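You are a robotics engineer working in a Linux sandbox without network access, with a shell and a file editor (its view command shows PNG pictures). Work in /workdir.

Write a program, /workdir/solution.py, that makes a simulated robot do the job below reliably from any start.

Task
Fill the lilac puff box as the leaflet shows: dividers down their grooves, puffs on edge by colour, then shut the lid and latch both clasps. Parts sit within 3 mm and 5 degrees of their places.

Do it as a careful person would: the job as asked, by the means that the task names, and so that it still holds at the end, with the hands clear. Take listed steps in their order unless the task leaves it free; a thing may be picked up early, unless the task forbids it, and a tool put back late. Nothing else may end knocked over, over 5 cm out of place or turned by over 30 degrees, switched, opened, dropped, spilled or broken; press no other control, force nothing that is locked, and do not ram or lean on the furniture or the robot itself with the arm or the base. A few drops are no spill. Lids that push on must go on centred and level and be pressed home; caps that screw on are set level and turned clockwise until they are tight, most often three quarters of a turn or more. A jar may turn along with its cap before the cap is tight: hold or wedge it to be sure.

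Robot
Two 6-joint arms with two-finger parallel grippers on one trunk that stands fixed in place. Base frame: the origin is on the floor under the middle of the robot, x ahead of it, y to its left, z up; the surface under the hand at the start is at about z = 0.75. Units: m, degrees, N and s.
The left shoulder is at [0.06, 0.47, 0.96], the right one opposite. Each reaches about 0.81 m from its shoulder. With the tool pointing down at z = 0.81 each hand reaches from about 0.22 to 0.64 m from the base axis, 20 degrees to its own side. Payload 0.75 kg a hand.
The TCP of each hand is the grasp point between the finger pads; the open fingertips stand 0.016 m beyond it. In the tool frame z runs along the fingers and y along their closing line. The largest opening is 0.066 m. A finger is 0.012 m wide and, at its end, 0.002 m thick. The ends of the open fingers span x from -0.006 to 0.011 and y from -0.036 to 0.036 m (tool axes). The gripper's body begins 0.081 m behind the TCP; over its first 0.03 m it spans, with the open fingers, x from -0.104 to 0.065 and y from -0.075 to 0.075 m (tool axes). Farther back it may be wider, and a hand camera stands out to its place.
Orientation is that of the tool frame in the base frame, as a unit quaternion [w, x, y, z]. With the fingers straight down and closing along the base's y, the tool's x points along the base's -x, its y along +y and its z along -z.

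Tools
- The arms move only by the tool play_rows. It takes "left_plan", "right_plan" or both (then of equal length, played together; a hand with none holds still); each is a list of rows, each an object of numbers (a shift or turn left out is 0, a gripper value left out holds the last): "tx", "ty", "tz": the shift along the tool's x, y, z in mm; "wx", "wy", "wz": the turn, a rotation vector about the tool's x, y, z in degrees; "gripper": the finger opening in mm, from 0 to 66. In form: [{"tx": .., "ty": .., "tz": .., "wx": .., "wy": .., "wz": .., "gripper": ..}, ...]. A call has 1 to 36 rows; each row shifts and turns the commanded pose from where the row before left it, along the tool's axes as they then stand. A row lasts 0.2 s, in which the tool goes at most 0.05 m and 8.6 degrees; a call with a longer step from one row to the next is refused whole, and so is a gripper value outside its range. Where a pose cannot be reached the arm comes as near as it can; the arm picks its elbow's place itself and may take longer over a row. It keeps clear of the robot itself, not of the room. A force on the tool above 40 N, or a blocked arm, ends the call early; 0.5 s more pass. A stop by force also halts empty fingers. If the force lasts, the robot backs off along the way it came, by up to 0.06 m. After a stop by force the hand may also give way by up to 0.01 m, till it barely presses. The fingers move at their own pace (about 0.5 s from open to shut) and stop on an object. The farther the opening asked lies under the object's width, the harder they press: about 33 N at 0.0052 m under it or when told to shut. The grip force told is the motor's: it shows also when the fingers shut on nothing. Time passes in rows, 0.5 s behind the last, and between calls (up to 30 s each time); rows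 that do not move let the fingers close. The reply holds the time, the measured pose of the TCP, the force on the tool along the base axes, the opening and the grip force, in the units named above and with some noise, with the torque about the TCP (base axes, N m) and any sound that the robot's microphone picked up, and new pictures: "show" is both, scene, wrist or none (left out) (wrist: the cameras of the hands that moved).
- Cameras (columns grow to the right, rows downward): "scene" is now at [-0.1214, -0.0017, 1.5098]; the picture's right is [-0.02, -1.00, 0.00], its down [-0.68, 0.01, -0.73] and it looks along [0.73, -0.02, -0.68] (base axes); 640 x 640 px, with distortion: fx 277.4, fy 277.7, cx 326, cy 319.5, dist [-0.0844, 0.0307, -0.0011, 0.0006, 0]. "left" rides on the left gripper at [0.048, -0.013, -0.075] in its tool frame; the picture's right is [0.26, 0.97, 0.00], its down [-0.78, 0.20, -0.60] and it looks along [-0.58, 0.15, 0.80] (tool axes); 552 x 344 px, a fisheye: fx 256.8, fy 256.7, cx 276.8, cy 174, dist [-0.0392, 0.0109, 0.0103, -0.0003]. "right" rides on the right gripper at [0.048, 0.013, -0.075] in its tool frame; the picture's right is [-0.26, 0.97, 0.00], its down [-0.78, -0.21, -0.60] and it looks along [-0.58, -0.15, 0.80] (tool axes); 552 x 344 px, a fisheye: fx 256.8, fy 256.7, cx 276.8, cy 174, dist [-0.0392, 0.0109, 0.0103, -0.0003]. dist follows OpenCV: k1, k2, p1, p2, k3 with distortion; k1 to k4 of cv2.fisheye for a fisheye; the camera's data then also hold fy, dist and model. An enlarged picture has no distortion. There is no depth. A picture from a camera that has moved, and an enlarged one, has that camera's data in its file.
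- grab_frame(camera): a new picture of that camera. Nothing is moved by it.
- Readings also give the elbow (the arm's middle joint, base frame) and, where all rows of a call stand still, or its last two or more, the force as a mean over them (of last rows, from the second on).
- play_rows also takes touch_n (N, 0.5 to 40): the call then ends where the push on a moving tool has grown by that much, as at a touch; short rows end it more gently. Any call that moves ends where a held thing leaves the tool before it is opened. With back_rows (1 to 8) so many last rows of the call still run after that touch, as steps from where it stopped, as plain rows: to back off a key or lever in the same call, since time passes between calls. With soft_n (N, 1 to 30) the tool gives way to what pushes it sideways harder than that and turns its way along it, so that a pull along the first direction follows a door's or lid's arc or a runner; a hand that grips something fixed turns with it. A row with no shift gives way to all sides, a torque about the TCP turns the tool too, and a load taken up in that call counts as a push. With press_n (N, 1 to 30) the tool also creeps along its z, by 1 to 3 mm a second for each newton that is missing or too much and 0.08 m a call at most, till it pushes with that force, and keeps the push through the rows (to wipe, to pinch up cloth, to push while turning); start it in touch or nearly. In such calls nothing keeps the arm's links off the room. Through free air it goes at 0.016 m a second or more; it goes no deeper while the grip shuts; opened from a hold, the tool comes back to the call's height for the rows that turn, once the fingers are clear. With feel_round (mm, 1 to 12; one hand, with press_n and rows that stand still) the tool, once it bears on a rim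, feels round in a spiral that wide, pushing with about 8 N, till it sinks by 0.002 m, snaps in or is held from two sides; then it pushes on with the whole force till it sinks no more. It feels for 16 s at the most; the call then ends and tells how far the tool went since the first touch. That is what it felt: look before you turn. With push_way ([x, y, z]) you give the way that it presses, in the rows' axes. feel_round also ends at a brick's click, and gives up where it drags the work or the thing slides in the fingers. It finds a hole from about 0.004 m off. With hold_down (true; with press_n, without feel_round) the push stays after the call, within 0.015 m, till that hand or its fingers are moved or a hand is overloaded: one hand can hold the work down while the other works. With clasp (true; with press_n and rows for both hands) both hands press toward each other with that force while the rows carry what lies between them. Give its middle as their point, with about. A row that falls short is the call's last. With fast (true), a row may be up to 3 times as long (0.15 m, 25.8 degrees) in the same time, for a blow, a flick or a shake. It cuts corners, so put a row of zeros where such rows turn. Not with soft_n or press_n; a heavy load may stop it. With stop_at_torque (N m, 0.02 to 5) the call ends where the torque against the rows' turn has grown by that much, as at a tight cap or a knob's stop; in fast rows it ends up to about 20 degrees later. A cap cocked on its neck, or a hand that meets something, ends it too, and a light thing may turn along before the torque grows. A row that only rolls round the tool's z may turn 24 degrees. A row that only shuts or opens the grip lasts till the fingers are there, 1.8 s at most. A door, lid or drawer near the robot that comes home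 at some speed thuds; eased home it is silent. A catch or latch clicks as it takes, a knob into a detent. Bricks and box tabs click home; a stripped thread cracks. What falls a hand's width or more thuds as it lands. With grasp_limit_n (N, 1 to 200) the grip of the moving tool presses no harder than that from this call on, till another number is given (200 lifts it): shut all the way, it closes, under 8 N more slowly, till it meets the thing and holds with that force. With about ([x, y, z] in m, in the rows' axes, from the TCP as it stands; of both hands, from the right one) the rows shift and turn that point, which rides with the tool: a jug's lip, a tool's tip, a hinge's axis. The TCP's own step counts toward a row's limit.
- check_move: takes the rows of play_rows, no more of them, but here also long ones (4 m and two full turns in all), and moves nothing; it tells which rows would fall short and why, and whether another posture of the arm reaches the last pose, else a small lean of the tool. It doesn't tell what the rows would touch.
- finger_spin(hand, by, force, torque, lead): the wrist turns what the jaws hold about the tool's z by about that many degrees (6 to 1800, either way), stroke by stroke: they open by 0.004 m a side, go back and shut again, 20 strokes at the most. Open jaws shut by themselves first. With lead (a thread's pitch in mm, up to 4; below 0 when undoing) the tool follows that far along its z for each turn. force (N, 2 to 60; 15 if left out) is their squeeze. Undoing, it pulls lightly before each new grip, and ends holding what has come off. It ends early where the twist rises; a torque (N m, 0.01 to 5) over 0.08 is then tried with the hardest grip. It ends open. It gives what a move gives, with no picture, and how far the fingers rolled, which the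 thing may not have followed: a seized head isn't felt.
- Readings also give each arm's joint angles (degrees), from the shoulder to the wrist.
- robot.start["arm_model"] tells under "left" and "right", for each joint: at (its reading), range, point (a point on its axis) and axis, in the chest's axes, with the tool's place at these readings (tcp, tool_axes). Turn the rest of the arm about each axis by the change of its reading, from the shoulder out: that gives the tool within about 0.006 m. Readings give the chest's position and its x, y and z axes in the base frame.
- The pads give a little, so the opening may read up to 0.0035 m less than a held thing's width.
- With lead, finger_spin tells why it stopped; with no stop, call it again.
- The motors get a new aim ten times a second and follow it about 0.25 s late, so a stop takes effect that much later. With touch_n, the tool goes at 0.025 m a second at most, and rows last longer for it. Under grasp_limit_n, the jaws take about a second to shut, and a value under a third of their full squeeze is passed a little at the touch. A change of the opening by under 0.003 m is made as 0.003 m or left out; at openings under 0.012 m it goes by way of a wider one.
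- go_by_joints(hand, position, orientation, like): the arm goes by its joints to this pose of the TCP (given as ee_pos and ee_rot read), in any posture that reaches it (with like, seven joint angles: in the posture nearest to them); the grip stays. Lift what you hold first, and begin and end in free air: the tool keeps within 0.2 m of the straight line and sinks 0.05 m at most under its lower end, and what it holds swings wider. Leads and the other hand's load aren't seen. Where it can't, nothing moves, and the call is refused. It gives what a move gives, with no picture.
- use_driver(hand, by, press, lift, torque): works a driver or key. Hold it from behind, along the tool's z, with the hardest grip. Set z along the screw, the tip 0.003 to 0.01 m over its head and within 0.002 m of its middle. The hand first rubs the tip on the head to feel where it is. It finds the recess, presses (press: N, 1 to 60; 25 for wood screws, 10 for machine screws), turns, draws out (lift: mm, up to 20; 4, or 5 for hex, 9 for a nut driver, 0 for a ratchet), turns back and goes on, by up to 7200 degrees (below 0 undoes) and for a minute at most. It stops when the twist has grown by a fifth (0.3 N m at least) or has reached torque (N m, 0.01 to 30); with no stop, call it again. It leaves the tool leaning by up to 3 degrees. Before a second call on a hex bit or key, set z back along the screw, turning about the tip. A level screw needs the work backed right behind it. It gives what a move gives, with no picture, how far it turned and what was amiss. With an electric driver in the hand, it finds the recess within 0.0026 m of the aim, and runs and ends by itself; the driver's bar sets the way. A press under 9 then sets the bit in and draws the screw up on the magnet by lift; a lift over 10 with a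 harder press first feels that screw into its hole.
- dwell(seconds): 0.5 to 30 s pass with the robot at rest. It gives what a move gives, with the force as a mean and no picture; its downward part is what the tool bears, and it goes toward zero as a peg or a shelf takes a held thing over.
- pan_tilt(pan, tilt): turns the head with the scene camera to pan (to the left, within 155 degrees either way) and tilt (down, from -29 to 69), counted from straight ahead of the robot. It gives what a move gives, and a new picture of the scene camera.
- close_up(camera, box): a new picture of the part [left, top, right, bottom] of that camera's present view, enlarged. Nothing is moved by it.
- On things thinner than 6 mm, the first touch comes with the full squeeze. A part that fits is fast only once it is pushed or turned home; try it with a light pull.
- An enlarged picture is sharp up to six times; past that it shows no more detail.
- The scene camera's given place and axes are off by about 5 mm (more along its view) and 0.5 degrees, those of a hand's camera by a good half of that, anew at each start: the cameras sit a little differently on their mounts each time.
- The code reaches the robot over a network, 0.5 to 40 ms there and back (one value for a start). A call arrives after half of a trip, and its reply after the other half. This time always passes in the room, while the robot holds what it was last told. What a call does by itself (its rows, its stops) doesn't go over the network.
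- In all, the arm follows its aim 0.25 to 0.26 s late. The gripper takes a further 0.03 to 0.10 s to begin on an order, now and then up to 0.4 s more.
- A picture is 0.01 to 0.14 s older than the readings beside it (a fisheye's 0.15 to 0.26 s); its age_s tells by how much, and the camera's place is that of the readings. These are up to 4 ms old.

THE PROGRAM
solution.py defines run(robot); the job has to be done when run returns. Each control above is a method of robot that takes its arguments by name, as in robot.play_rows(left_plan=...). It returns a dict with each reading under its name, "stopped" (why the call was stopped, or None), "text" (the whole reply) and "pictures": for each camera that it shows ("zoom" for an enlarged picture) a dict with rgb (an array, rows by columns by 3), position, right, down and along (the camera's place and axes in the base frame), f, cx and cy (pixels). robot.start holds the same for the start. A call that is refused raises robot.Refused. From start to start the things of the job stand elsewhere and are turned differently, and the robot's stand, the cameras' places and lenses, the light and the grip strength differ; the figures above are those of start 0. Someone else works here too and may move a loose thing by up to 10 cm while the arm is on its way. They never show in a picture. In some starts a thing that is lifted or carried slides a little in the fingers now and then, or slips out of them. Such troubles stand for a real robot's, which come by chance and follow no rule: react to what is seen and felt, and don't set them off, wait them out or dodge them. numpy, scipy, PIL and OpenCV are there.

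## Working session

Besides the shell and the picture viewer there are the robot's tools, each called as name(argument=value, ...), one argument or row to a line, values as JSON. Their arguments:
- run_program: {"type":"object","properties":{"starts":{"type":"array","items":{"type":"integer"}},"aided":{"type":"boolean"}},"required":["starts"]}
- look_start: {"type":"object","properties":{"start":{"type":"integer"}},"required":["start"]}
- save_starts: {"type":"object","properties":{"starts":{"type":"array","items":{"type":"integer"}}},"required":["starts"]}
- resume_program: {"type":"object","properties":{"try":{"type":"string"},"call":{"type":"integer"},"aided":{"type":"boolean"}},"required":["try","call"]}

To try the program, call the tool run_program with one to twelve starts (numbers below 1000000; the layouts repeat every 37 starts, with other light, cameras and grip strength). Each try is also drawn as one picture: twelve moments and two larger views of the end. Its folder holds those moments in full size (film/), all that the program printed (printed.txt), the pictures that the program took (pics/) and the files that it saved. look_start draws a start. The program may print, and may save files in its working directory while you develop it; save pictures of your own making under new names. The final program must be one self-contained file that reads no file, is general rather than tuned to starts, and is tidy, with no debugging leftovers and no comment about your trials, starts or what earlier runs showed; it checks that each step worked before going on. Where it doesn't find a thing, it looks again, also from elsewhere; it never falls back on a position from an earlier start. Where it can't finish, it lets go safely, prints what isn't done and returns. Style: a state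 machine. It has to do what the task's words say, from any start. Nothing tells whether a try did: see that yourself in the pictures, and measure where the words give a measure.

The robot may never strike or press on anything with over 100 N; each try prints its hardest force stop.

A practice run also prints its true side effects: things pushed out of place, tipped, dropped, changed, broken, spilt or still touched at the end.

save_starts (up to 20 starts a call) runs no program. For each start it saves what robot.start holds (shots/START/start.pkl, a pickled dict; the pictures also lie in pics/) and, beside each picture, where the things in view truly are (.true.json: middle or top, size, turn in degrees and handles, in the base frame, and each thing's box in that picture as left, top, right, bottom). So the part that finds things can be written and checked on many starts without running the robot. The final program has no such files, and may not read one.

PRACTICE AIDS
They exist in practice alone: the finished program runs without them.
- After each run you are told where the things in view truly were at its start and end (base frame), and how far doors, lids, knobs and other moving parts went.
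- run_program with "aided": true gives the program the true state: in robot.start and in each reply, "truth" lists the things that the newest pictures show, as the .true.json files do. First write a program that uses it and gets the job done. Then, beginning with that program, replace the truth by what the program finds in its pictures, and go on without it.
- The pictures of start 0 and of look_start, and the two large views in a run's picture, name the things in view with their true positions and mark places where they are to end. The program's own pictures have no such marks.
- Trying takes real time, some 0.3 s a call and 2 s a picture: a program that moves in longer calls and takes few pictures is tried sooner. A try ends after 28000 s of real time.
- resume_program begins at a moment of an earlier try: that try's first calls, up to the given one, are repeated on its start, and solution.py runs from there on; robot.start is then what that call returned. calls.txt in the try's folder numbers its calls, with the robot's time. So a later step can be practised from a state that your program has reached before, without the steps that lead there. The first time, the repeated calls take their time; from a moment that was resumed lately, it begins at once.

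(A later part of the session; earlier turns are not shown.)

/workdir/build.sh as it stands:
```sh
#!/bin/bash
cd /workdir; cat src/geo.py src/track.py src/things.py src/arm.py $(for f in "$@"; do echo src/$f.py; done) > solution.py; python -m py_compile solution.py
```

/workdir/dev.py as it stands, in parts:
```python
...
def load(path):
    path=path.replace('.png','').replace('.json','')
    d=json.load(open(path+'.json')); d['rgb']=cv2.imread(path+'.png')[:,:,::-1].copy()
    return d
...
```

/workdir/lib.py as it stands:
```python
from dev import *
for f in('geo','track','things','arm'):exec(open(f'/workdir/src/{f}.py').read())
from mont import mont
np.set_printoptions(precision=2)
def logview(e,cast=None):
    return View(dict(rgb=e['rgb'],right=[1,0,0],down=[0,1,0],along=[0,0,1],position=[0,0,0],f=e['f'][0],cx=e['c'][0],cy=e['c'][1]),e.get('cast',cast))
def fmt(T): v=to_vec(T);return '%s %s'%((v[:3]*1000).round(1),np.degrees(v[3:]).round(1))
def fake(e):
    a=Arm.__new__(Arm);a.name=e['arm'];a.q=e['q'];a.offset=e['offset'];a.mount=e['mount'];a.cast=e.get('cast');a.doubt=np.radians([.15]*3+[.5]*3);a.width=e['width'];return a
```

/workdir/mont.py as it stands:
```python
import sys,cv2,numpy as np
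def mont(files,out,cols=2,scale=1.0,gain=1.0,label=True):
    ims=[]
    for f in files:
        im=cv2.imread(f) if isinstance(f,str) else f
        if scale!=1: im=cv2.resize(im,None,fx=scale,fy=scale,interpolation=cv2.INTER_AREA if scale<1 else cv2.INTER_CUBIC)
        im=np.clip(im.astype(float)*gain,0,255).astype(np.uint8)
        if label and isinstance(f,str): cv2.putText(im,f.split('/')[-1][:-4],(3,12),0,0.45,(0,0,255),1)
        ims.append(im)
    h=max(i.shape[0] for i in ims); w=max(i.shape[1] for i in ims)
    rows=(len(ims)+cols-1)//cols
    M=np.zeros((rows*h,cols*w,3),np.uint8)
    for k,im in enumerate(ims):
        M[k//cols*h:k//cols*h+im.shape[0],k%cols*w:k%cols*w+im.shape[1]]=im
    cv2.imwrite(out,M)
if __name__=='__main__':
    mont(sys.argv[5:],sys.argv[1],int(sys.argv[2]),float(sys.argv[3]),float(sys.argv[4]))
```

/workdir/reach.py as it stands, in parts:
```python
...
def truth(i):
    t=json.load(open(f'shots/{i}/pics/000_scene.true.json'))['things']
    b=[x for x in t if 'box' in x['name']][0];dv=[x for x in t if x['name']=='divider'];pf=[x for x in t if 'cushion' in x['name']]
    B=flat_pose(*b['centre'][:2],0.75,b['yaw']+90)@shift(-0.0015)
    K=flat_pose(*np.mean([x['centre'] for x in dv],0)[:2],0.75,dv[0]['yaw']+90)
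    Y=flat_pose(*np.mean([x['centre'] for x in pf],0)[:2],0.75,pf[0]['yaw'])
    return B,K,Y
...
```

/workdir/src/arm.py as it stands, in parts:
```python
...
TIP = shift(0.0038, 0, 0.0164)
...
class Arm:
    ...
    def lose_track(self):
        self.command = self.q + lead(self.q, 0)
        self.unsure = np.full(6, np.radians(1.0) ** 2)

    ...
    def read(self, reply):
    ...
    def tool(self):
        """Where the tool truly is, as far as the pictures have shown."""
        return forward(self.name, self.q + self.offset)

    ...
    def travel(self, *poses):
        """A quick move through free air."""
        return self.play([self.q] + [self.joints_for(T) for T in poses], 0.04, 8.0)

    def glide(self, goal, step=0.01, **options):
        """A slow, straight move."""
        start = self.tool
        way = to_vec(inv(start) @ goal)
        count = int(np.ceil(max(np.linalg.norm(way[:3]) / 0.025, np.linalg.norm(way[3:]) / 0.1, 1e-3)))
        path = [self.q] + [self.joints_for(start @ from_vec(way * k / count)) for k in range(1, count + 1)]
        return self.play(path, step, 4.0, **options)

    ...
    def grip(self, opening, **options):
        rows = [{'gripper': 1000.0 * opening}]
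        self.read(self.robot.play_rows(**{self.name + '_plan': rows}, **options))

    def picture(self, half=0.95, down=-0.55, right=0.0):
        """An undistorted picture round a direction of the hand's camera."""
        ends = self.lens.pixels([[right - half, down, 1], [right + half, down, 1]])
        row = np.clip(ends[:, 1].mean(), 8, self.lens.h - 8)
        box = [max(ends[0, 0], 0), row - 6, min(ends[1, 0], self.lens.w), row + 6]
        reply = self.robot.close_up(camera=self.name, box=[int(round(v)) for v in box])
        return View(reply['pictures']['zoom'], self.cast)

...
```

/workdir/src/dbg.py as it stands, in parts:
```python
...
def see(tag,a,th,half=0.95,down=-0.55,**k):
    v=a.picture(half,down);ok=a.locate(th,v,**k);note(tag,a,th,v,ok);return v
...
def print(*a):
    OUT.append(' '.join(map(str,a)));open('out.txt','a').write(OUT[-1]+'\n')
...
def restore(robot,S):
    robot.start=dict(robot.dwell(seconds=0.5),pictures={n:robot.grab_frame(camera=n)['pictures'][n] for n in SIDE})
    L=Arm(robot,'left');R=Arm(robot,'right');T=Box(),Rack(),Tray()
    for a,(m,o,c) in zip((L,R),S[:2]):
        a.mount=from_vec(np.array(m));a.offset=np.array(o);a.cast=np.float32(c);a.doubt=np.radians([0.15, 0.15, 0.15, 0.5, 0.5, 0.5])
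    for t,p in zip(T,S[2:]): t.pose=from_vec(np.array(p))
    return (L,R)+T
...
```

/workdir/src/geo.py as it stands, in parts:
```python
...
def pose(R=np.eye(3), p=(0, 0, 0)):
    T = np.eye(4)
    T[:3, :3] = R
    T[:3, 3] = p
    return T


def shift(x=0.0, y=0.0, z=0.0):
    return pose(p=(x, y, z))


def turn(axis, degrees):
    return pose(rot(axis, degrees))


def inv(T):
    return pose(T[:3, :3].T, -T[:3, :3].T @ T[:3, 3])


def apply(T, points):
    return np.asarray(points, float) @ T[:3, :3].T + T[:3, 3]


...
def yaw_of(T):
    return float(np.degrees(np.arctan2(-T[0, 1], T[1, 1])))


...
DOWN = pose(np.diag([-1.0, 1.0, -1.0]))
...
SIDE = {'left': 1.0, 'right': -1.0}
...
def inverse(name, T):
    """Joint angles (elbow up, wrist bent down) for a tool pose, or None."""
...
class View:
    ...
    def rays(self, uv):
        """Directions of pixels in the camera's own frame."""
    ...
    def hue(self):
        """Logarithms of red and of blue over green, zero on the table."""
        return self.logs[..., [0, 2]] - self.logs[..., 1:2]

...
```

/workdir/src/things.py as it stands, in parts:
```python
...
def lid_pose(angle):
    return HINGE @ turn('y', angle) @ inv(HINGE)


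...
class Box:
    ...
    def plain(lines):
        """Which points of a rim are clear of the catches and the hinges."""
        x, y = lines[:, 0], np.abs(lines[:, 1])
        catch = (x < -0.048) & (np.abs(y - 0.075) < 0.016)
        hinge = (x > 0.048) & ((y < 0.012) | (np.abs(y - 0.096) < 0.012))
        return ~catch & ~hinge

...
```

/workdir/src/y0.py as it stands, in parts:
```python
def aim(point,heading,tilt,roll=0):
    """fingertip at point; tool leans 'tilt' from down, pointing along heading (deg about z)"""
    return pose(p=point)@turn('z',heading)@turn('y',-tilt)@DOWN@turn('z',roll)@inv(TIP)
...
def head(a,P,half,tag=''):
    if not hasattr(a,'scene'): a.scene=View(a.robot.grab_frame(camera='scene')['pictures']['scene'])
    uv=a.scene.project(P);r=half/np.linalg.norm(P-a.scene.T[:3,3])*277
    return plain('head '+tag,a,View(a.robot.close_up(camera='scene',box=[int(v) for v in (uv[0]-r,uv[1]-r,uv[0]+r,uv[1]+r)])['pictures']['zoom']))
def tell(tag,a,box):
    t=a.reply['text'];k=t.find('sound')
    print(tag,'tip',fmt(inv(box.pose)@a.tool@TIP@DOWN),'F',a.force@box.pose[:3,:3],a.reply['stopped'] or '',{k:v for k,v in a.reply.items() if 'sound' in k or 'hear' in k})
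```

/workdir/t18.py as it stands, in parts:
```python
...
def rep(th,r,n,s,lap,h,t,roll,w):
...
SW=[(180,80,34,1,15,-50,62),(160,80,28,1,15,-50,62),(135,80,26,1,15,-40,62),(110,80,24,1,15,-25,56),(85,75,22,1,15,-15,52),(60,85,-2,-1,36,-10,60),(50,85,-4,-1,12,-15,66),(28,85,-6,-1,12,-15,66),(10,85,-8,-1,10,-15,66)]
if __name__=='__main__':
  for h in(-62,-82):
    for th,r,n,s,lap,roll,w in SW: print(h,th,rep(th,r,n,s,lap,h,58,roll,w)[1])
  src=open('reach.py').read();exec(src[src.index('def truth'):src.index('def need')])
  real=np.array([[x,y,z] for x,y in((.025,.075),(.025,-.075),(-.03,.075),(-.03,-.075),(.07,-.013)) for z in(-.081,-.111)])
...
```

View /workdir/v/a.png

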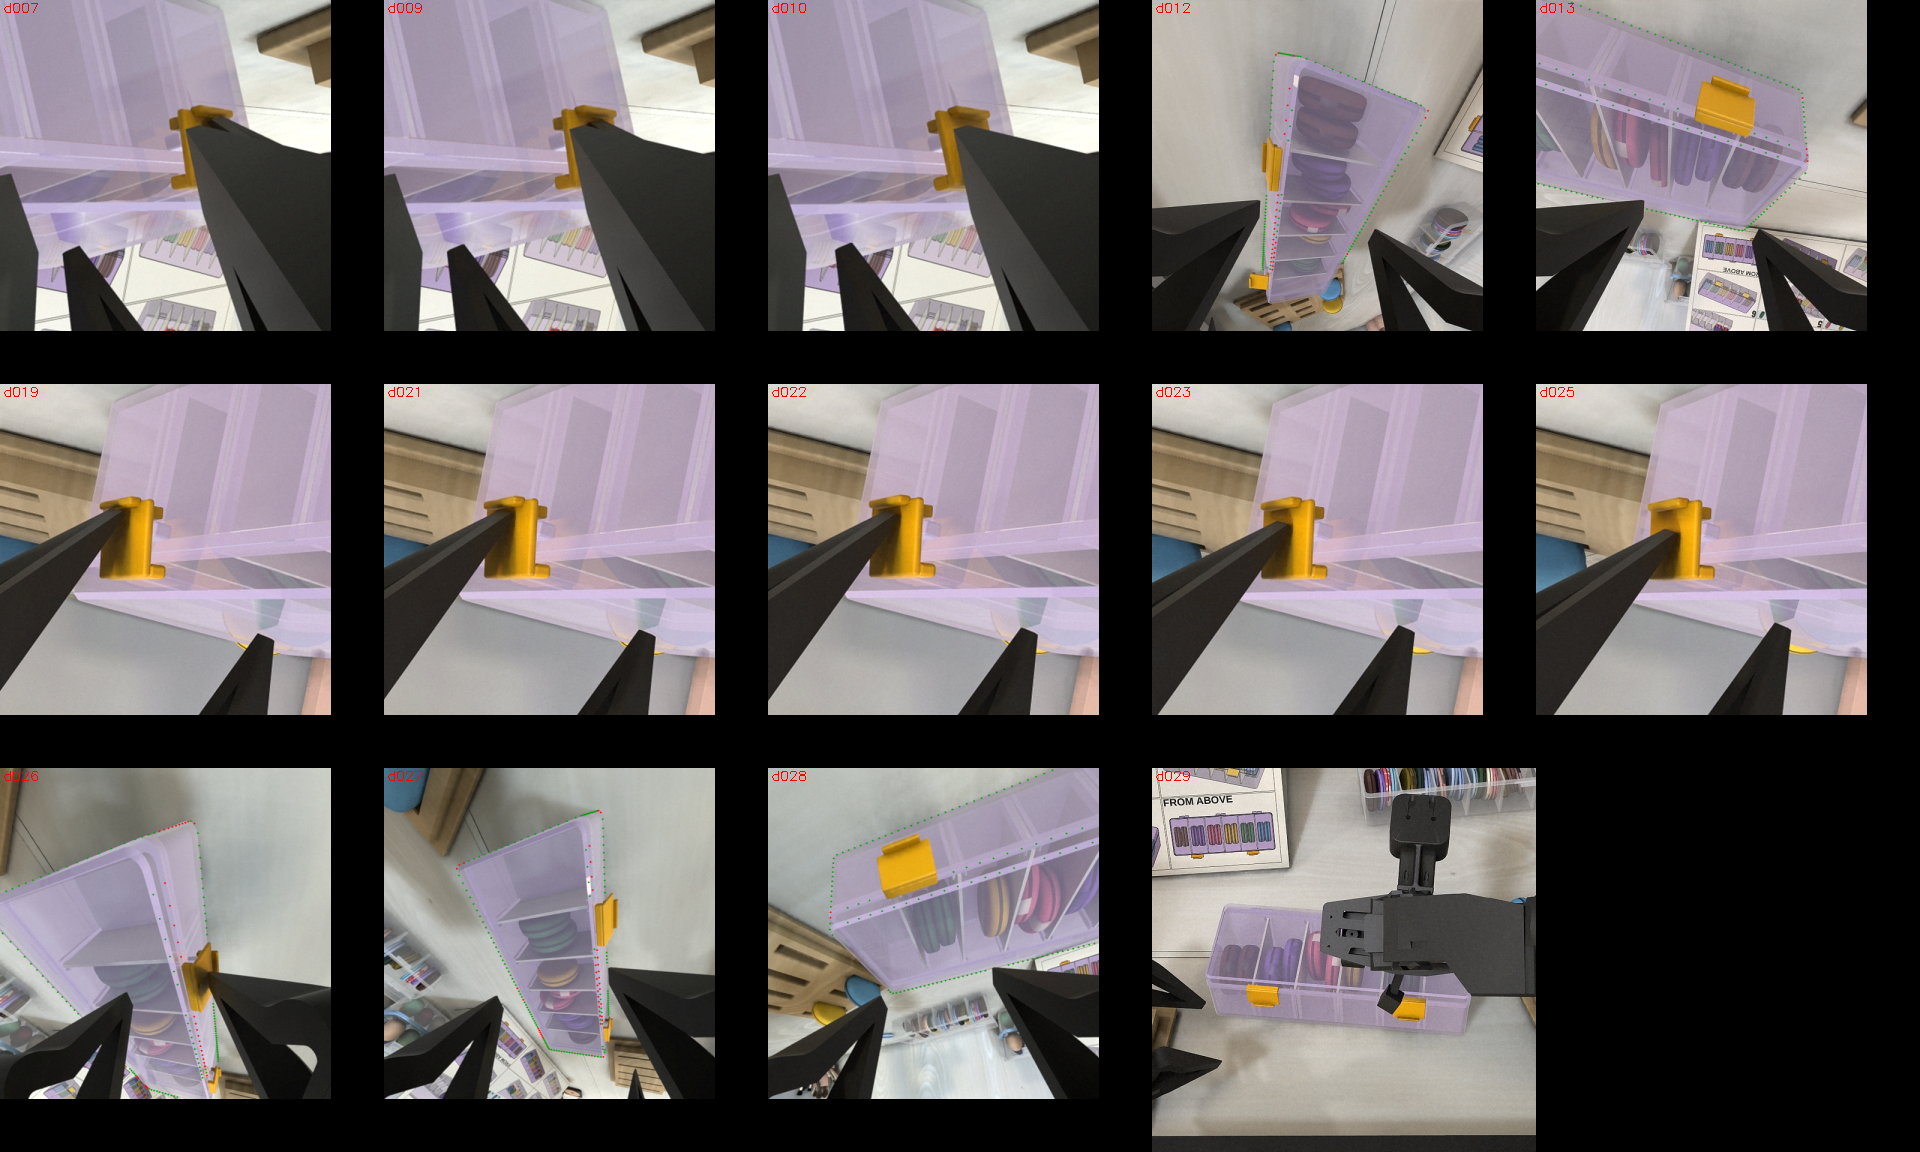

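```bash
cd /workdir
cat > t19.py <<'EOF'
from lib import *
def sticks(v,T,y):
    uv=np.argwhere((v.hue[...,1]<-0.5)&(v.grey>0.2))[:,::-1]
    C=inv(T);d=v.rays(uv)@C[:3,:3].T;p=C[:3,3]+d*(0.046-C[2,3])/d[:,2:]
    p=p[(abs(p[:,1]-y)<0.009)&(abs(p[:,0]+0.065)<0.04)]
    return np.percentile(p[:,0],1)*1000,C[:3,3]*1000,len(p)
for r,k,y in (('021',2,.075),('021',12,.075),('021',27,-.075),('020',13,.075),('021',14,-.075),('021',13,.075),('021',28,-.075)):
    e=pickle.load(open(f'runs/{r}_start0/log.pkl','rb'))[k];print(r,k,sticks(logview(e),e['T'],y))
EOF
python t19.py
cat > src/x8.py <<'EOF'

SW=[(180,80,36,1,15,-50,64),(160,80,28,1,15,-50,64),(135,80,26,1,15,-40,64),(110,80,24,1,15,-25,60),(85,75,22,1,15,-15,56),(60,80,-2,-1,36,-10,60),(50,80,-4,-1,14,-15,66),(28,80,-6,-1,14,-15,66),(12,80,-8,-1,12,-15,66)]
def lid(L,R,box):
    h=min(-62,-55-yaw_of(box.pose))
    def G(th,r,n,s,lap,roll,w):
        tip=apply(lid_pose(th),[0.053-r/1000,0.135-lap/1000,0.0582+n/1000]);return box.pose@aim(tip,h,58,roll)@shift(y=-s*w/2000)
    L.grip(0.064,grasp_limit_n=200)
    out=lambda d:box.pose@shift(0,d,0)@inv(box.pose)
    L.travel(shift(z=0.08)@out(0.065)@G(*SW[0]),shift(z=0.03)@out(0.065)@G(*SW[0]));see('side',L,box)
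    L.glide(out(0.065)@G(*SW[0]));plain('l',L,L.picture());tell('out',L,box)
    L.glide(G(*SW[0]));tell('in',L,box);plain('r',R,R.picture(0.8,-0.4));w=64
    for row in SW[1:]:
        if row[-1]!=w: w=row[-1];L.grip(w/1000)
        L.glide(G(*row));tell(row[0],L,box);plain('r %d'%row[0],R,R.picture(0.8,-0.4))
    L.glide(out(0.02)@G(*SW[-1]),0.003);tell('off',L,box);plain('r',R,R.picture(0.8,-0.4))
    L.travel(shift(z=0.06)@L.tool);box.lid=0
def latch(A,box,y,force):
    n=A.name
    F=lambda:box.pose@shift(0,y,0)
    def G(x,z,w,al=21): return F()@shift(x/1000,0,z/1000)@turn('y',-al)@shift(-w/2000)@turn('z',-90*SIDE[n])@turn('y',-10)@DOWN@inv(TIP)
    A.grip(0.066,grasp_limit_n=200)
    A.travel(G(-8,140,66));see('high',A,box,spread=(.01,.01,.05))
    A.travel(G(-8,100,66));see('over',A,box)
    A.glide(G(-7,85,66));A.glide(G(-6,74,66));tell('74',A,box)
    way=A.tool[:3,:3].T@[0,0,-1]
    A.read(A.robot.play_rows(**{n+'_plan':[{'tx':0.}]*10},press_n=force,push_way=list(way)));tell('press',A,box)
    for w in(60,56,52,48):
        A.grip(w/1000);tell(w,A,box);print(A.width,A.reply[n+'_gripper_force'])
        if 'click' in str(A.reply.get('heard')):break
    see('shut',A,box)
    A.grip(0.066);A.lose_track();tell('open',A,box)
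    A.glide(shift(z=0.03)@A.tool);A.travel(G(-8,140,66));see('high',A,box)
def main(robot):
    L,R,box,rack,tray=restore(robot,S);box.dividers=set(range(5))
    B=lambda x,y,z:apply(box.pose,np.array([x,y,z])/1000)
    yaw=yaw_of(box.pose)
    R.travel(shift(z=0.08)@R.tool,aim(B(40,-220,130),yaw+80,50))
    L.travel(aim(B(20,80,200),yaw,15));see('box',L,box);print(fmt(box.pose))
    lid(L,R,box)
    R.travel(shift(z=0.08)@R.tool,shift(0.25,-0.4,1.0)@DOWN)
    latch(L,box,0.075,24)
    L.travel(shift(z=0.06)@L.tool,shift(0.28,0.4,1.0)@DOWN)
    latch(R,box,-0.075,24)
    head(L,B(0,0,50),0.2)
EOF
./build.sh dbg s15 y0 x8
```

```text
021 2 (np.float64(-75.60187865252678), array([-76.47, 135.83, 203.73]), 2197)
021 12 (np.float64(-62.08775319604687), array([-79.58, 132.96, 198.74]), 1234)
021 27 (np.float64(-65.42200551885789), array([ -76.43, -135.99,  214.79]), 1350)
020 13 (np.float64(-65.50363073586577), array([-76.57, 138.66, 199.38]), 1391)
021 14 (np.float64(-75.34318032474623), array([ -76.36, -136.95,  203.01]), 1671)
021 13 (np.float64(-63.53996677676466), array([-121.91,   63.69,  164.41]), 3959)
021 28 (np.float64(-66.37708176154739), array([-125.36,  -64.13,  172.66]), 4183)
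```

resume_program(
  try="015_start0",
  call=524,
)

```text
start 0: the program ran to its end; ended at 820 s after 74 calls; force stops 0; side effects: none; picture: runs/022_start0/film.png
truly, at the start (base frame, m): lilac puff box middle [0.388, 0.049, 0.779], turned -95.0 degrees; divider middle [0.305, 0.407, 0.785], turned -95.0 degrees; divider middle [0.302, 0.369, 0.785], turned -95.0 degrees; divider middle [0.299, 0.331, 0.785], turned -95.0 degrees; divider middle [0.295, 0.293, 0.785], turned -95.0 degrees; divider middle [0.292, 0.255, 0.785], turned -95.0 degrees; brown cushion puff middle [0.38, -0.189, 0.785], turned 18.0 degrees; brown cushion puff middle [0.504, -0.313, 0.785], turned 18.0 degrees; purple cushion puff middle [0.336, -0.312, 0.785], turned 18.0 degrees; purple cushion puff middle [0.473, -0.214, 0.785], turned 18.0 degrees; pink cushion puff middle [0.428, -0.338, 0.785], turned 18.0 degrees; pink cushion puff middle [0.304, -0.213, 0.785], turned 18.0 degrees; yellow cushion puff middle [0.396, -0.238, 0.785], turned 18.0 degrees; yellow cushion puff middle [0.488, -0.264, 0.785], turned 18.0 degrees; green cushion puff middle [0.32, -0.263, 0.785], turned 18.0 degrees; green cushion puff middle [0.412, -0.288, 0.785], turned 18.0 degrees
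truly, at the end (base frame, m): lilac puff box middle [0.384, 0.038, 0.779], turned -92.0 degrees; divider middle [0.39, 0.125, 0.781], turned -92.0 degrees; divider middle [0.388, 0.081, 0.781], turned -92.0 degrees; divider middle [0.386, 0.037, 0.781], turned -92.0 degrees; divider middle [0.385, -0.005, 0.781], turned -92.0 degrees; divider middle [0.383, -0.05, 0.781], turned -92.0 degrees; brown cushion puff middle [0.385, 0.158, 0.781], turned -2.0 degrees; brown cushion puff middle [0.385, 0.139, 0.781], turned -4.0 degrees; purple cushion puff middle [0.381, 0.109, 0.781], turned -2.0 degrees; purple cushion puff middle [0.401, 0.09, 0.78], turned -2.0 degrees; pink cushion puff middle [0.387, 0.047, 0.78], turned -3.0 degrees; pink cushion puff middle [0.386, 0.063, 0.781], turned -3.0 degrees; yellow cushion puff middle [0.396, 0.026, 0.781], turned -5.0 degrees; yellow cushion puff middle [0.487, -0.26, 0.785], turned -48.0 degrees; green cushion puff middle [0.393, -0.015, 0.78], turned -2.0 degrees; green cushion puff middle [0.399, -0.032, 0.781], turned 0.0 degrees
```

```bash
cd /workdir && cat runs/022_start0/out.txt | cut -c1-150 | grep -v '^[0-9]* [0-9a-z]*$' | grep -v '^[0-9]* r '; python mont.py v/a.png 5 0.55 1.0 runs/022_start0/d00[2-9].png runs/022_start0/d01[0-2].png runs/022_start0/d01[5-6].png runs/022_start0/d02*.png
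```

```text
0 box ok s 0.62 n 89 b 0.89 moved [0. 0. 0.] [0. 0. 0.] tip [ 28.   76.9 197.1] [  0.5 -15.1  -2.8]
[386.4  37.1 750. ] [ 0.   0.  -3.5]
1 side NO s 0.94 n 29 b 4.43 moved [-4.4 -0.8 -3.8] [ 0.5  0.  -0.3] tip [124.3 166.4  73.7] [-47.4 -33.  -10.6]
out tip [120.6 164.9  44. ] [-48.  -32.7 -11.3] F [-5.69  1.51  4.55]  {}
in tip [120.7 100.1  44.7] [-48.3 -32.4 -11. ] F [-6.3   3.09  3.56]  {}
160 tip [125.   98.5  78.2] [-48.2 -32.  -11.2] F [-0.56  0.67 -6.15]  {}
135 tip [112.5 101.2 112.4] [-45.3 -36.7 -19.7] F [ 8.3  -2.52 -5.34]  {}
110 tip [ 82.8 103.1 134.7] [-40.1 -42.9 -33.6] F [ 7.67 -1.61 -4.9 ]  {}
85 tip [ 47.2 104.9 141.6] [-36.9 -46.8 -42.8] F [ 6.84 -2.27 -4.38]  {}
60 tip [ 35.6 114.5 123.4] [-35.2 -48.6 -47.5] F [ 1.19 -1.28  3.49]  {}
50 tip [ 25.1 138.9 111.9] [-37.  -46.8 -43.5] F [ 3.71 -2.58 -3.09]  {}
28 tip [  5.7 140.3  83. ] [-36.9 -46.6 -43. ] F [1.69 0.21 3.62]  {}
12 tip [ -1.8 141.7  59.5] [-36.8 -46.6 -43.2] F [ 2.04 -0.05  3.87]  {}
off tip [ -2.3 159.5  58.8] [-37.1 -46.3 -42.9] F [ 4.24 -2.55 -6.29]  {}
13 high ok s 0.63 n 122 b 1.19 moved [-0. -0. -0.] [ 0. -0.  0.] tip [-35.1  77.9 133.3] [  8.4 -24.8 -90. ]
14 over ok s 0.64 n 118 b 0.53 moved [0. 0. 0.] [0. 0. 0.] tip [-37.5  77.4  91.8] [  9.2 -24.5 -90.2]
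74 tip [-37.   74.5  61.6] [  8.6 -24.3 -90.2] F [ 0.11 -0.99  3.05]  {}
press tip [-22.6  69.7  35.4] [  9.2 -27.5 -90. ] F [-0.41  2.08 12.55]  {}
60 tip [-23.8  69.   35.3] [  9.1 -27.5 -90. ] F [-3.26  4.98 21.19]  {}
0.0621 7.6
56 tip [-24.7  68.3  35.3] [  9.1 -27.7 -90.2] F [-2.83  3.42 22.29]  {}
0.0596 10.0
52 tip [-24.8  66.7  36.7] [  8.9 -27.9 -90.4] F [-4.05  4.02 22.37]  {}
0.0547 9.8
48 tip [-25.6  65.6  37.2] [  9.  -28.1 -90.2] F [-4.8   4.22 24.47]  {}
0.0501 8.3
15 shut ok s 0.49 n 55 b 0.43 moved [-0.  0. -0.] [0. 0. 0.] tip [-30.6  69.4  38.9] [  9.  -28.5 -90.3]
open tip [-29.   71.1  36.7] [  9.1 -28.2 -90.6] F [-1.81  2.6  19.67]  {}
16 high ok s 0.66 n 128 b 0.82 moved [-0. -0.  0.] [ 0.  0. -0.] tip [-41.   75.6 118. ] [  8.5 -22.4 -90.6]
17 high ok s 0.65 n 138 b 1.13 moved [0. 0. 0.] [ 0. -0.  0.] tip [-45.4 -77.1 133.7] [ -9.7 -25.1  89.4]
18 over ok s 0.58 n 119 b 0.71 moved [0. 0. 0.] [0. 0. 0.] tip [-35.5 -73.9  89.8] [ -9.1 -24.2  90.2]
74 tip [-36.6 -76.4  62.1] [ -9.  -24.1  90.5] F [-0.61 -0.09  2.84]  {}
press tip [-30.5 -66.9  35.7] [ -8.6 -26.9  90.6] F [-2.13 -3.4  12.33]  {}
60 tip [-28.1 -66.5  36.1] [ -8.5 -27.4  90.2] F [-4.57 -7.22 20.6 ]  {}
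0.0607 2.9
56 tip [-27.4 -66.4  36.6] [ -8.5 -27.4  90.2] F [-3.78 -5.32 20.69]  {}
0.057 4.4
52 tip [-28.4 -66.   36.4] [ -8.4 -27.4  90.2] F [-4.82 -7.06 20.71]  {}
0.0529 2.6
48 tip [-29.7 -65.7  36.2] [ -8.6 -27.2  90.3] F [-6.47 -9.36 20.92]  {}
0.0485 1.3
19 shut ok s 0.51 n 58 b 0.34 moved [-0.  0.  0.] [-0. -0.  0.] tip [-31.8 -67.5  37.4] [ -9.  -27.2  89.8]
open tip [-30.9 -66.7  42.5] [ -9.1 -27.7  89.7] F [-0.77 -1.02  3.7 ]  {}
20 high ok s 0.57 n 120 b 1.05 moved [0. 0. 0.] [-0. -0. -0.] tip [-41.9 -76.8 120.5] [ -8.4 -23.3  91.2]
21 head 
```

View /workdir/v/a.png

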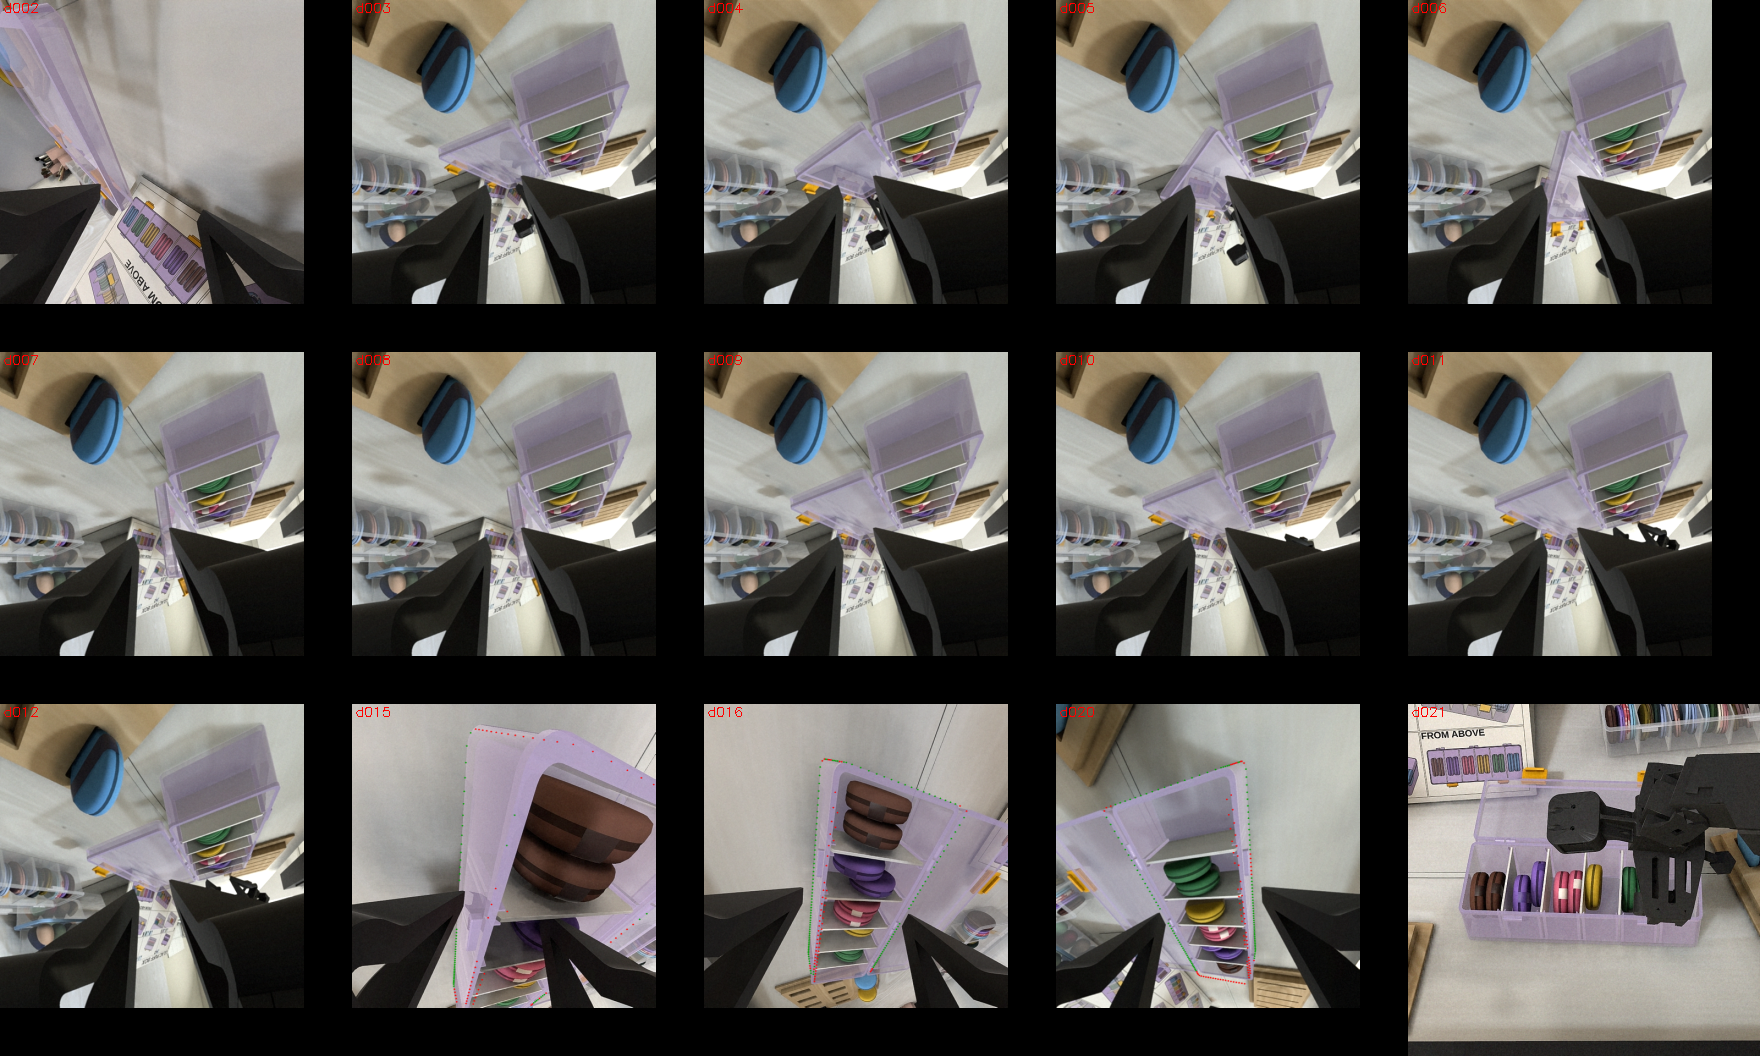

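```bash
cd /workdir && python - <<'EOF'
import re
new="SW=[(180,80,36,1,15,-50,66),(160,80,28,1,15,-50,66),(135,80,26,1,15,-40,66),(110,78,24,1,15,-25,66),(85,70,23,1,15,-15,66),(66,60,23,1,15,-10,66),(50,52,24,1,14,-5,66),(30,82,-4,-1,14,-10,66),(12,82,-8,-1,12,-15,66)]"
for f in('t18.py','src/x8.py'):
    s=open(f).read();s=re.sub(r'SW=\[.*\]',new,s,1);s=s.replace("L.grip(0.064","L.grip(0.066").replace("w=64","w=66")
    s=s.replace("    R.travel(shift(z=0.08)@R.tool,shift(0.25,-0.4","    if input_ok(L,box)==False: return\n    R.travel(shift(z=0.08)@R.tool,shift(0.25,-0.4")
    s=s.replace("def main(","""def sticks(A,v,box,y):
    uv=np.argwhere((v.hue[...,1]<-0.5)&(v.grey>0.2))[:,::-1]
    C=inv(box.pose)@A.tool@A.mount;d=v.rays(uv)@C[:3,:3].T;p=C[:3,3]+d*(0.046-C[2,3])/d[:,2:]
    p=p[(abs(p[:,1]-y)<0.009)&(abs(p[:,0]+0.065)<0.04)]
    print('sticks',len(p) and np.percentile(p[:,0],1)*1000,len(p));return len(p)>200
def input_ok(L,box):
    L.travel(aim(apply(box.pose,[-0.03,0.075,0.14]),yaw_of(box.pose)-60,20));return sticks(L,see('check',L,box,spread=(.01,.01,.05)),box,0.075)
def main(""").replace("A.travel(G(-8,140,66));see('high',A,box)","A.travel(G(-8,140,66));sticks(A,see('high',A,box),box,y)")
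    open(f,'w').write(s)
EOF
python t18.py; ./build.sh dbg s15 y0 x8
```

```text
-62 180 ['push 186 r 86 lap 15', 'catch 175 r 51 lap 58 zmin 62']
-62 160 ['push 161 r 89 lap 15', 'catch 144 r 79 lap 58 zmin 99']
-62 135 ['push 136 r 75 lap 15', 'catch 120 r 89 lap 59 zmin 129']
-62 110 ['push 110 r 77 lap 16', 'catch 94 r 93 lap 57 zmin 143']
-62 85 ['push 86 r 73 lap 17', 'catch 70 r 96 lap 54 zmin 140']
-62 66 ['push 69 r 66 lap 17', 'catch 55 r 104 lap 53 zmin 128']
-62 50 ['push 56 r 60 lap 16', 'catch 45 r 104 lap 50 zmin 114']
-62 30 ['out -20', 'catch 39 r 103 lap 16 zmin 92']
-62 12 ['out -24', 'catch 22 r 104 lap 14 zmin 63']
-82 180 ['push 184 r 91 lap 16', 'catch 174 r 38 lap 49 zmin 62']
-82 160 ['push 162 r 95 lap 16', 'catch 137 r 69 lap 49 zmin 99']
-82 135 ['push 138 r 100 lap 17', 'catch 112 r 84 lap 46 zmin 129']
-82 110 ['push 115 r 80 lap 17', 'catch 87 r 104 lap 40 zmin 143']
-82 85 ['push 90 r 74 lap 17', 'catch 65 r 104 lap 35 zmin 140']
-82 66 ['push 73 r 60 lap 17', 'catch 51 r 104 lap 32 zmin 128']
-82 50 ['push 58 r 53 lap 17', 'catch 40 r 104 lap 29 zmin 114']
-82 30 ['push 52 r 33 lap 1', 'catch 40 r 98 lap 16 zmin 92']
-82 12 ['out -3', 'catch 22 r 101 lap 14 zmin 63']
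0 -62 86 78 83 99 114 126 137 139 143 0.146 [ -22.56   25.09  133.14 -121.63   44.22  143.13]
7 -62 58 50 58 77 94 107 117 121 125 0.194 [ -31.85   34.6   110.24 -108.04   38.41  124.79]
8 -67 108 100 104 119 136 148 159 158 159 0.083 [ -34.13   20.27  147.26 -155.38   46.49  158.91]
10 -62 51 45 54 73 90 102 113 115 119 0.248 [ -23.5    37.13  104.55 -100.03   40.17  118.95]
11 -74 114 106 110 124 141 154 164 162 162 0.051 [ -38.59   18.87  152.69 -161.76   49.94  161.9 ]
13 -65 124 118 124 141 159 x x x x -0.013 False
18 -81 123 117 121 138 157 x x x x -0.002 False
22 -65 111 102 106 119 134 146 157 157 161 0.064 [ -22.54   18.23  155.97 -145.34   53.16  161.11]
25 -62 73 65 72 89 105 117 127 129 133 0.237 [  -4.83   29.62  121.83 -107.93   43.98  132.57]
26 -69 115 108 114 133 154 166 x x x 0.054 False
29 -82 112 102 105 118 132 144 155 157 160 0.072 [ -23.27   18.58  154.07 -145.44   51.84  160.09]
32 -62 110 100 103 116 128 139 150 154 161 0.056 [   1.29   17.85  158.7  -117.76   56.34  161.4 ]<stdin>:4: DeprecationWarning: 'count' is passed as positional argument
```

```bash
cd /workdir && cat > t20.py <<'EOF'
exec(open('t18.py').read().split("if __name__")[0])
src=open('reach.py').read();exec(src[src.index('def truth'):src.index('def need')])
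real=np.array([[x,y,z] for x,y in((.025,.075),(.025,-.075),(-.03,.075),(-.03,-.075),(.07,-.013)) for z in(-.081,-.111)])
for i in (13,18,26,11,32,6):
  B=truth(i)[0]@shift(0.004);print(i,B[:2,3],yaw_of(B))
  for t in(58,50,42):
    for h in(-62,-72,-82,-92,-102):
        o=[];c=9
        for th,r,n,s,lap,roll,w in SW:
            T=B@rep(th,r,n,s,lap,h,t,roll,w)[0];q=inverse('left',T);P=apply(T,real);c=min(c,np.maximum(P[:,0]-.14,P[:,2]-.89).min())
            o.append('x' if q is None else '%.0f/%.0f/%.0f'%tuple(np.degrees(q[3:])))
        if 'x' not in o[:7]: print('  ',t,h,o[0],' '.join(o[4:]),'%.3f'%c)
EOF
python t20.py; python -c "
import pickle;s=pickle.load(open('shots/0/start.pkl','rb'));print([j['range'] for j in s['arm_model']['left']['joints']] if 'joints' in s['arm_model']['left'] else s['arm_model']['left'])"
```

```text
13 [0.27 0.05] 9.999999999999998
   58 -72 -142/46/120 -148/29/146 -158/32/158 -165/35/168 -162/45/165 -167/56/164 -0.012
   58 -82 -123/48/114 -121/36/133 -131/36/145 -138/38/156 -139/46/158 -146/54/162 0.003
   58 -92 -106/50/107 -102/44/126 -109/43/137 -115/44/148 -119/47/151 -126/52/156 0.020
   58 -102 -91/54/102 -88/52/123 -93/50/133 -97/50/143 -102/51/145 -109/53/150 0.039
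   50 -72 -136/33/111 -129/16/126 -146/17/145 -158/19/160 -157/28/159 -166/38/161 0.002
   50 -82 -116/36/103 -103/26/112 -114/24/126 -124/25/140 -130/31/146 -142/38/153 0.006
   50 -92 -99/41/97 -88/35/109 -95/34/120 -102/33/132 -109/36/137 -121/39/146 0.022
   50 -102 -85/46/93 -77/45/110 -82/43/119 -87/41/129 -93/41/132 -103/42/139 0.038
   42 -62 -149/17/110 8/2/-23 93/3/-107 120/6/-131 x 166/21/172 -0.001
   42 -72 -122/21/94 -72/11/68 -89/7/88 -120/6/121 -141/13/141 -160/21/154 0.007
   42 -82 -102/26/86 -72/21/80 -81/18/91 -93/16/107 -109/20/122 -131/24/139 0.016
   42 -92 -87/33/82 -68/31/87 -74/28/96 -81/26/107 -91/27/116 -108/28/129 0.023
   42 -102 -75/39/80 -63/40/93 -67/37/101 -72/35/110 -79/34/114 -91/33/123 0.038
18 [0.32 0.05] 26.0
   58 -62 171/46/132 134/31/-167 129/35/-163 128/38/-160 x 137/52/172 -0.015
   58 -92 -131/48/117 -133/32/138 -144/33/151 -151/35/161 -152/42/160 -159/50/161 0.012
   58 -102 -113/49/111 -111/39/129 -119/39/140 -126/40/151 -130/44/152 -138/49/156 0.028
   50 -62 169/30/135 113/20/-145 111/24/-143 113/26/-142 125/31/-163 x -0.013
   50 -92 -124/35/107 -113/21/116 -128/20/133 -139/21/148 -145/27/151 -155/34/156 0.016
   50 -102 -106/39/100 -94/30/110 -104/28/121 -112/28/134 -120/31/138 -132/35/146 0.031
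   42 -62 163/16/141 70/16/-102 77/18/-107 83/20/-111 104/21/-139 119/25/-162 -0.009
   42 -72 -162/16/118 60/6/-80 83/8/-102 98/10/-114 133/13/-154 x 0.007
   42 -92 -110/25/90 -72/16/74 -83/12/87 -99/11/107 -122/14/126 -145/19/144 0.021
   42 -102 -93/30/84 -70/26/83 -77/23/92 -85/21/105 -98/22/114 -118/23/129 0.033
26 [ 0.35 -0.03] 13.999999999999998
   58 -72 -145/32/111 -154/21/146 -164/23/159 -170/25/169 -168/33/164 -172/39/162 0.058
   58 -82 -124/36/101 -124/27/127 -134/27/140 -141/29/151 -143/34/151 -150/40/153 0.072
   58 -92 -106/42/92 -104/35/117 -112/34/128 -117/35/139 -121/38/140 -129/41/144 0.088
   58 -102 -91/48/86 -90/44/112 -95/43/122 -100/42/132 -103/43/131 -110/44/135 0.107
   50 -62 -163/17/118 141/6/-159 138/9/-153 140/12/-152 x x 0.053
   50 -72 -132/20/97 -121/9/113 -146/9/140 -161/11/159 -162/18/157 -169/25/159 0.063
   50 -82 -109/27/84 -96/19/98 -108/17/113 -119/17/129 -128/22/135 -141/26/143 0.075
   50 -92 -93/34/77 -84/29/96 -91/27/107 -98/26/118 -105/28/122 -117/30/130 0.090
   50 -102 -80/42/74 -75/39/96 -80/37/106 -85/36/115 -89/35/116 -98/35/121 0.107
   42 -62 -118/4/73 19/9/-37 38/8/-53 56/8/-68 122/6/-138 147/12/-169 0.061
   42 -72 -92/12/56 -35/11/27 -34/7/29 -41/5/39 -123/5/118 -160/10/149 0.069
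   42 -82 -81/21/55 -55/19/56 -60/15/65 -69/13/78 -91/14/97 -117/15/118 0.079
   42 -92 -73/29/56 -59/28/70 -63/25/78 -69/23/88 -78/23/94 -94/22/106 0.092
   42 -102 -65/38/58 -58/37/78 -61/34/86 -65/32/94 -70/31/95 -80/29/101 0.107
11 [0.36 0.07] 19.0
   58 -72 -142/42/116 -147/27/144 -157/29/157 -163/32/166 -161/41/163 -166/50/163 0.049
   58 -82 -123/44/109 -121/34/131 -130/34/143 -137/36/154 -138/42/155 -145/49/158 0.062
   58 -92 -105/48/102 -102/42/124 -109/41/134 -115/42/145 -118/45/147 -126/49/151 0.077
   58 -102 -90/53/96 -88/50/120 -93/49/130 -97/48/139 -102/49/140 -108/50/145 0.095
   50 -72 -134/29/106 -126/15/122 -143/15/142 -155/17/157 -155/25/156 -164/34/159 0.055
   50 -82 -113/33/97 -101/24/109 -112/23/123 -122/24/137 -128/29/142 -140/34/149 0.066
   50 -92 -96/39/90 -87/34/106 -94/32/117 -101/32/128 -107/34/132 -119/37/140 0.080
   50 -102 -83/45/86 -77/44/106 -82/41/115 -86/40/125 -91/40/127 -101/41/133 0.096
   42 -62 -143/13/102 2/4/-17 65/3/-78 108/5/-118 x 167/18/173 0.055
   42 -72 -114/18/84 -65/11/60 -78/8/76 -105/6/106 -135/12/135 -157/18/151 0.062
   42 -82 -95/25/77 -69/21/75 -77/18/86 -87/16/101 -104/18/116 -126/21/133 0.071
   42 -92 -82/32/74 -66/31/83 -72/28/92 -78/26/103 -87/26/110 -103/26/122 0.083
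   42 -102 -71/39/73 -62/40/89 -66/37/97 -70/35/106 -76/34/109 -87/32/116 0.097
32 [0.33 0.18] 3.0000000000000004
   58 -62 -115/48/110 -106/42/128 -111/43/139 -116/45/150 -111/52/154 -118/56/161 0.056
   58 -72 -98/52/104 -91/50/125 -94/50/135 -98/51/145 -96/54/149 -102/56/155 0.071
   58 -82 -85/56/99 -79/58/123 -81/57/133 -83/57/142 -84/58/144 -88/57/149 0.087
   58 -92 -73/62/95 -69/65/123 -71/64/132 -72/63/141 -74/62/141 -77/60/144 0.106
   58 -102 -64/69/93 -61/72/123 -62/71/132 -63/69/140 -66/67/139 -68/64/141 0.122
   50 -62 -107/38/99 -91/34/110 -98/33/122 -104/33/133 -104/40/140 -114/44/150 0.061
   50 -72 -91/43/93 -80/43/110 -84/42/120 -88/42/131 -89/45/136 -98/46/144 0.074
   50 -82 -78/49/90 -70/52/112 -73/50/121 -76/50/130 -78/50/133 -84/49/139 0.089
   50 -92 -68/56/88 -62/60/114 -64/58/122 -66/57/131 -69/55/132 -73/53/136 0.106
   50 -102 -59/63/88 -56/67/116 -57/65/124 -58/64/132 -61/61/131 -64/58/133 0.121
   42 -62 -93/29/82 -70/29/87 -76/27/97 -82/26/109 -89/31/120 -105/32/134 0.067
   42 -72 -80/36/79 -65/38/93 -69/36/102 -73/35/112 -77/37/119 -89/37/129 0.078
   42 -82 -69/43/78 -59/47/98 -62/45/107 -65/44/116 -68/44/119 -77/41/126 0.091
   42 -92 -61/50/79 -54/55/103 -56/53/111 -58/51/120 -61/49/120 -67/46/125 0.107
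   42 -102 -53/57/81 -49/62/108 -50/60/115 -52/58/123 -55/55/122 -59/52/124 0.120
6 [ 0.36 -0.04] -1.0
   58 -62 -125/28/94 -126/21/124 -137/22/139 -144/24/150 -145/32/150 -151/37/152 0.103
   58 -72 -106/35/83 -105/30/112 -112/30/125 -119/31/136 -122/35/138 -129/39/142 0.119
   58 -82 -91/43/77 -90/40/107 -96/39/118 -101/39/128 -103/41/129 -110/43/133 0.136
   58 -92 -79/52/72 -80/50/104 -84/48/114 -87/47/123 -89/48/123 -95/48/125 0.154
   58 -102 -70/61/70 -71/60/103 -74/58/112 -76/56/121 -78/56/118 -82/54/120 0.171
   50 -62 -101/20/69 -87/15/85 -102/13/104 -116/13/122 -128/19/133 -142/24/142 0.108
   50 -72 -86/29/63 -79/25/86 -88/24/99 -95/23/112 -104/26/119 -117/28/127 0.121
   50 -82 -76/38/61 -73/36/88 -78/34/99 -83/33/109 -88/34/112 -98/34/118 0.137
   50 -92 -68/48/61 -67/46/91 -70/44/100 -74/42/109 -77/42/109 -83/41/113 0.154
   50 -102 -61/58/61 -61/56/93 -64/54/102 -66/52/110 -68/51/108 -73/49/109 0.169
   42 -62 -61/19/28 -41/18/39 -46/15/47 -53/12/59 -84/12/88 -113/13/112 0.113
   42 -72 -61/28/37 -51/27/57 -56/24/66 -61/21/77 -74/22/88 -91/20/100 0.125
   42 -82 -58/37/43 -53/36/69 -57/33/77 -61/31/86 -67/31/90 -78/29/97 0.139
   42 -92 -54/46/48 -52/45/76 -55/42/84 -58/40/93 -61/39/93 -68/37/96 0.154
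   42 -102 -51/55/51 -50/55/83 -52/52/90 -54/50/98 -56/48/95 -61/45/97 0.167
{'at': [61.74, 25.04, 0.0, 58.69, 0.04, 97.59, 61.49], 'range': [[-175.0, 175.0], [-104.0, 70.0], [0.0, 0.0], [2.0, 178.0], [-175.0, 175.0], [-105.0, 126.0], [-175.0, 175.0]], 'point': [[0.06, 0.47, -0.048], [0.06, 0.47, 0.0], [0.06, 0.47, 0.0], [0.1457, 0.3106, 0.2466], [0.2398, 0.1355, 0.2684], [0.2869, 0.048, 0.2794], [0.2857, 0.0501, 0.1746]], 'axis': [[0.0, 0.0, -1.0], [0.8808, 0.4735, 0.0], [0.0, 0.0, 0.0], [0.8808, 0.4735, 0.0], [-0.4707, 0.8755, -0.1092], [0.8808, 0.4735, -0.0007], [0.0115, -0.02, 0.9997]], 'slides': [False, False, False, False, False, False, False], 'tcp': [0.2847, 0.052, 0.0797], 'tool_axes': [[-0.9999, 0.0035, 0.0108], [0.0037, 0.9998, 0.02], [-0.0107, 0.02, -0.9997]]}<string>:9: RuntimeWarning: invalid value encountered in arcsin
```

resume_program(
  try="015_start0",
  call=524,
)

```text
start 0: the program ran to its end; ended at 820 s after 72 calls; force stops 0; side effects: none; picture: runs/023_start0/film.png
truly, at the start (base frame, m): lilac puff box middle [0.388, 0.049, 0.779], turned -95.0 degrees; divider middle [0.305, 0.407, 0.785], turned -95.0 degrees; divider middle [0.302, 0.369, 0.785], turned -95.0 degrees; divider middle [0.299, 0.331, 0.785], turned -95.0 degrees; divider middle [0.295, 0.293, 0.785], turned -95.0 degrees; divider middle [0.292, 0.255, 0.785], turned -95.0 degrees; brown cushion puff middle [0.38, -0.189, 0.785], turned 18.0 degrees; brown cushion puff middle [0.504, -0.313, 0.785], turned 18.0 degrees; purple cushion puff middle [0.336, -0.312, 0.785], turned 18.0 degrees; purple cushion puff middle [0.473, -0.214, 0.785], turned 18.0 degrees; pink cushion puff middle [0.428, -0.338, 0.785], turned 18.0 degrees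; pink cushion puff middle [0.304, -0.213, 0.785], turned 18.0 degrees; yellow cushion puff middle [0.396, -0.238, 0.785], turned 18.0 degrees; yellow cushion puff middle [0.488, -0.264, 0.785], turned 18.0 degrees; green cushion puff middle [0.32, -0.263, 0.785], turned 18.0 degrees; green cushion puff middle [0.412, -0.288, 0.785], turned 18.0 degrees
truly, at the end (base frame, m): lilac puff box middle [0.436, 0.065, 0.779], turned -80.0 degrees; divider middle [0.422, 0.151, 0.781], turned -80.0 degrees; divider middle [0.431, 0.108, 0.781], turned -79.0 degrees; divider middle [0.439, 0.065, 0.781], turned -79.0 degrees; divider middle [0.446, 0.022, 0.781], turned -80.0 degrees; divider middle [0.455, -0.021, 0.781], turned -80.0 degrees; brown cushion puff middle [0.424, 0.187, 0.78], turned 10.0 degrees; brown cushion puff middle [0.427, 0.167, 0.781], turned 11.0 degrees; purple cushion puff middle [0.428, 0.139, 0.781], turned 15.0 degrees; purple cushion puff middle [0.436, 0.121, 0.781], turned 12.0 degrees; pink cushion puff middle [0.45, 0.077, 0.78], turned 12.0 degrees; pink cushion puff middle [0.428, 0.089, 0.781], turned 14.0 degrees; yellow cushion puff middle [0.453, 0.043, 0.78], turned 81.0 degrees; green cushion puff middle [0.44, 0.009, 0.781], turned 8.0 degrees; green cushion puff middle [0.457, -0.011, 0.78], turned 10.0 degrees; blue cushion puff middle [0.352, -0.362, 0.785], turned 17.0 degrees
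```

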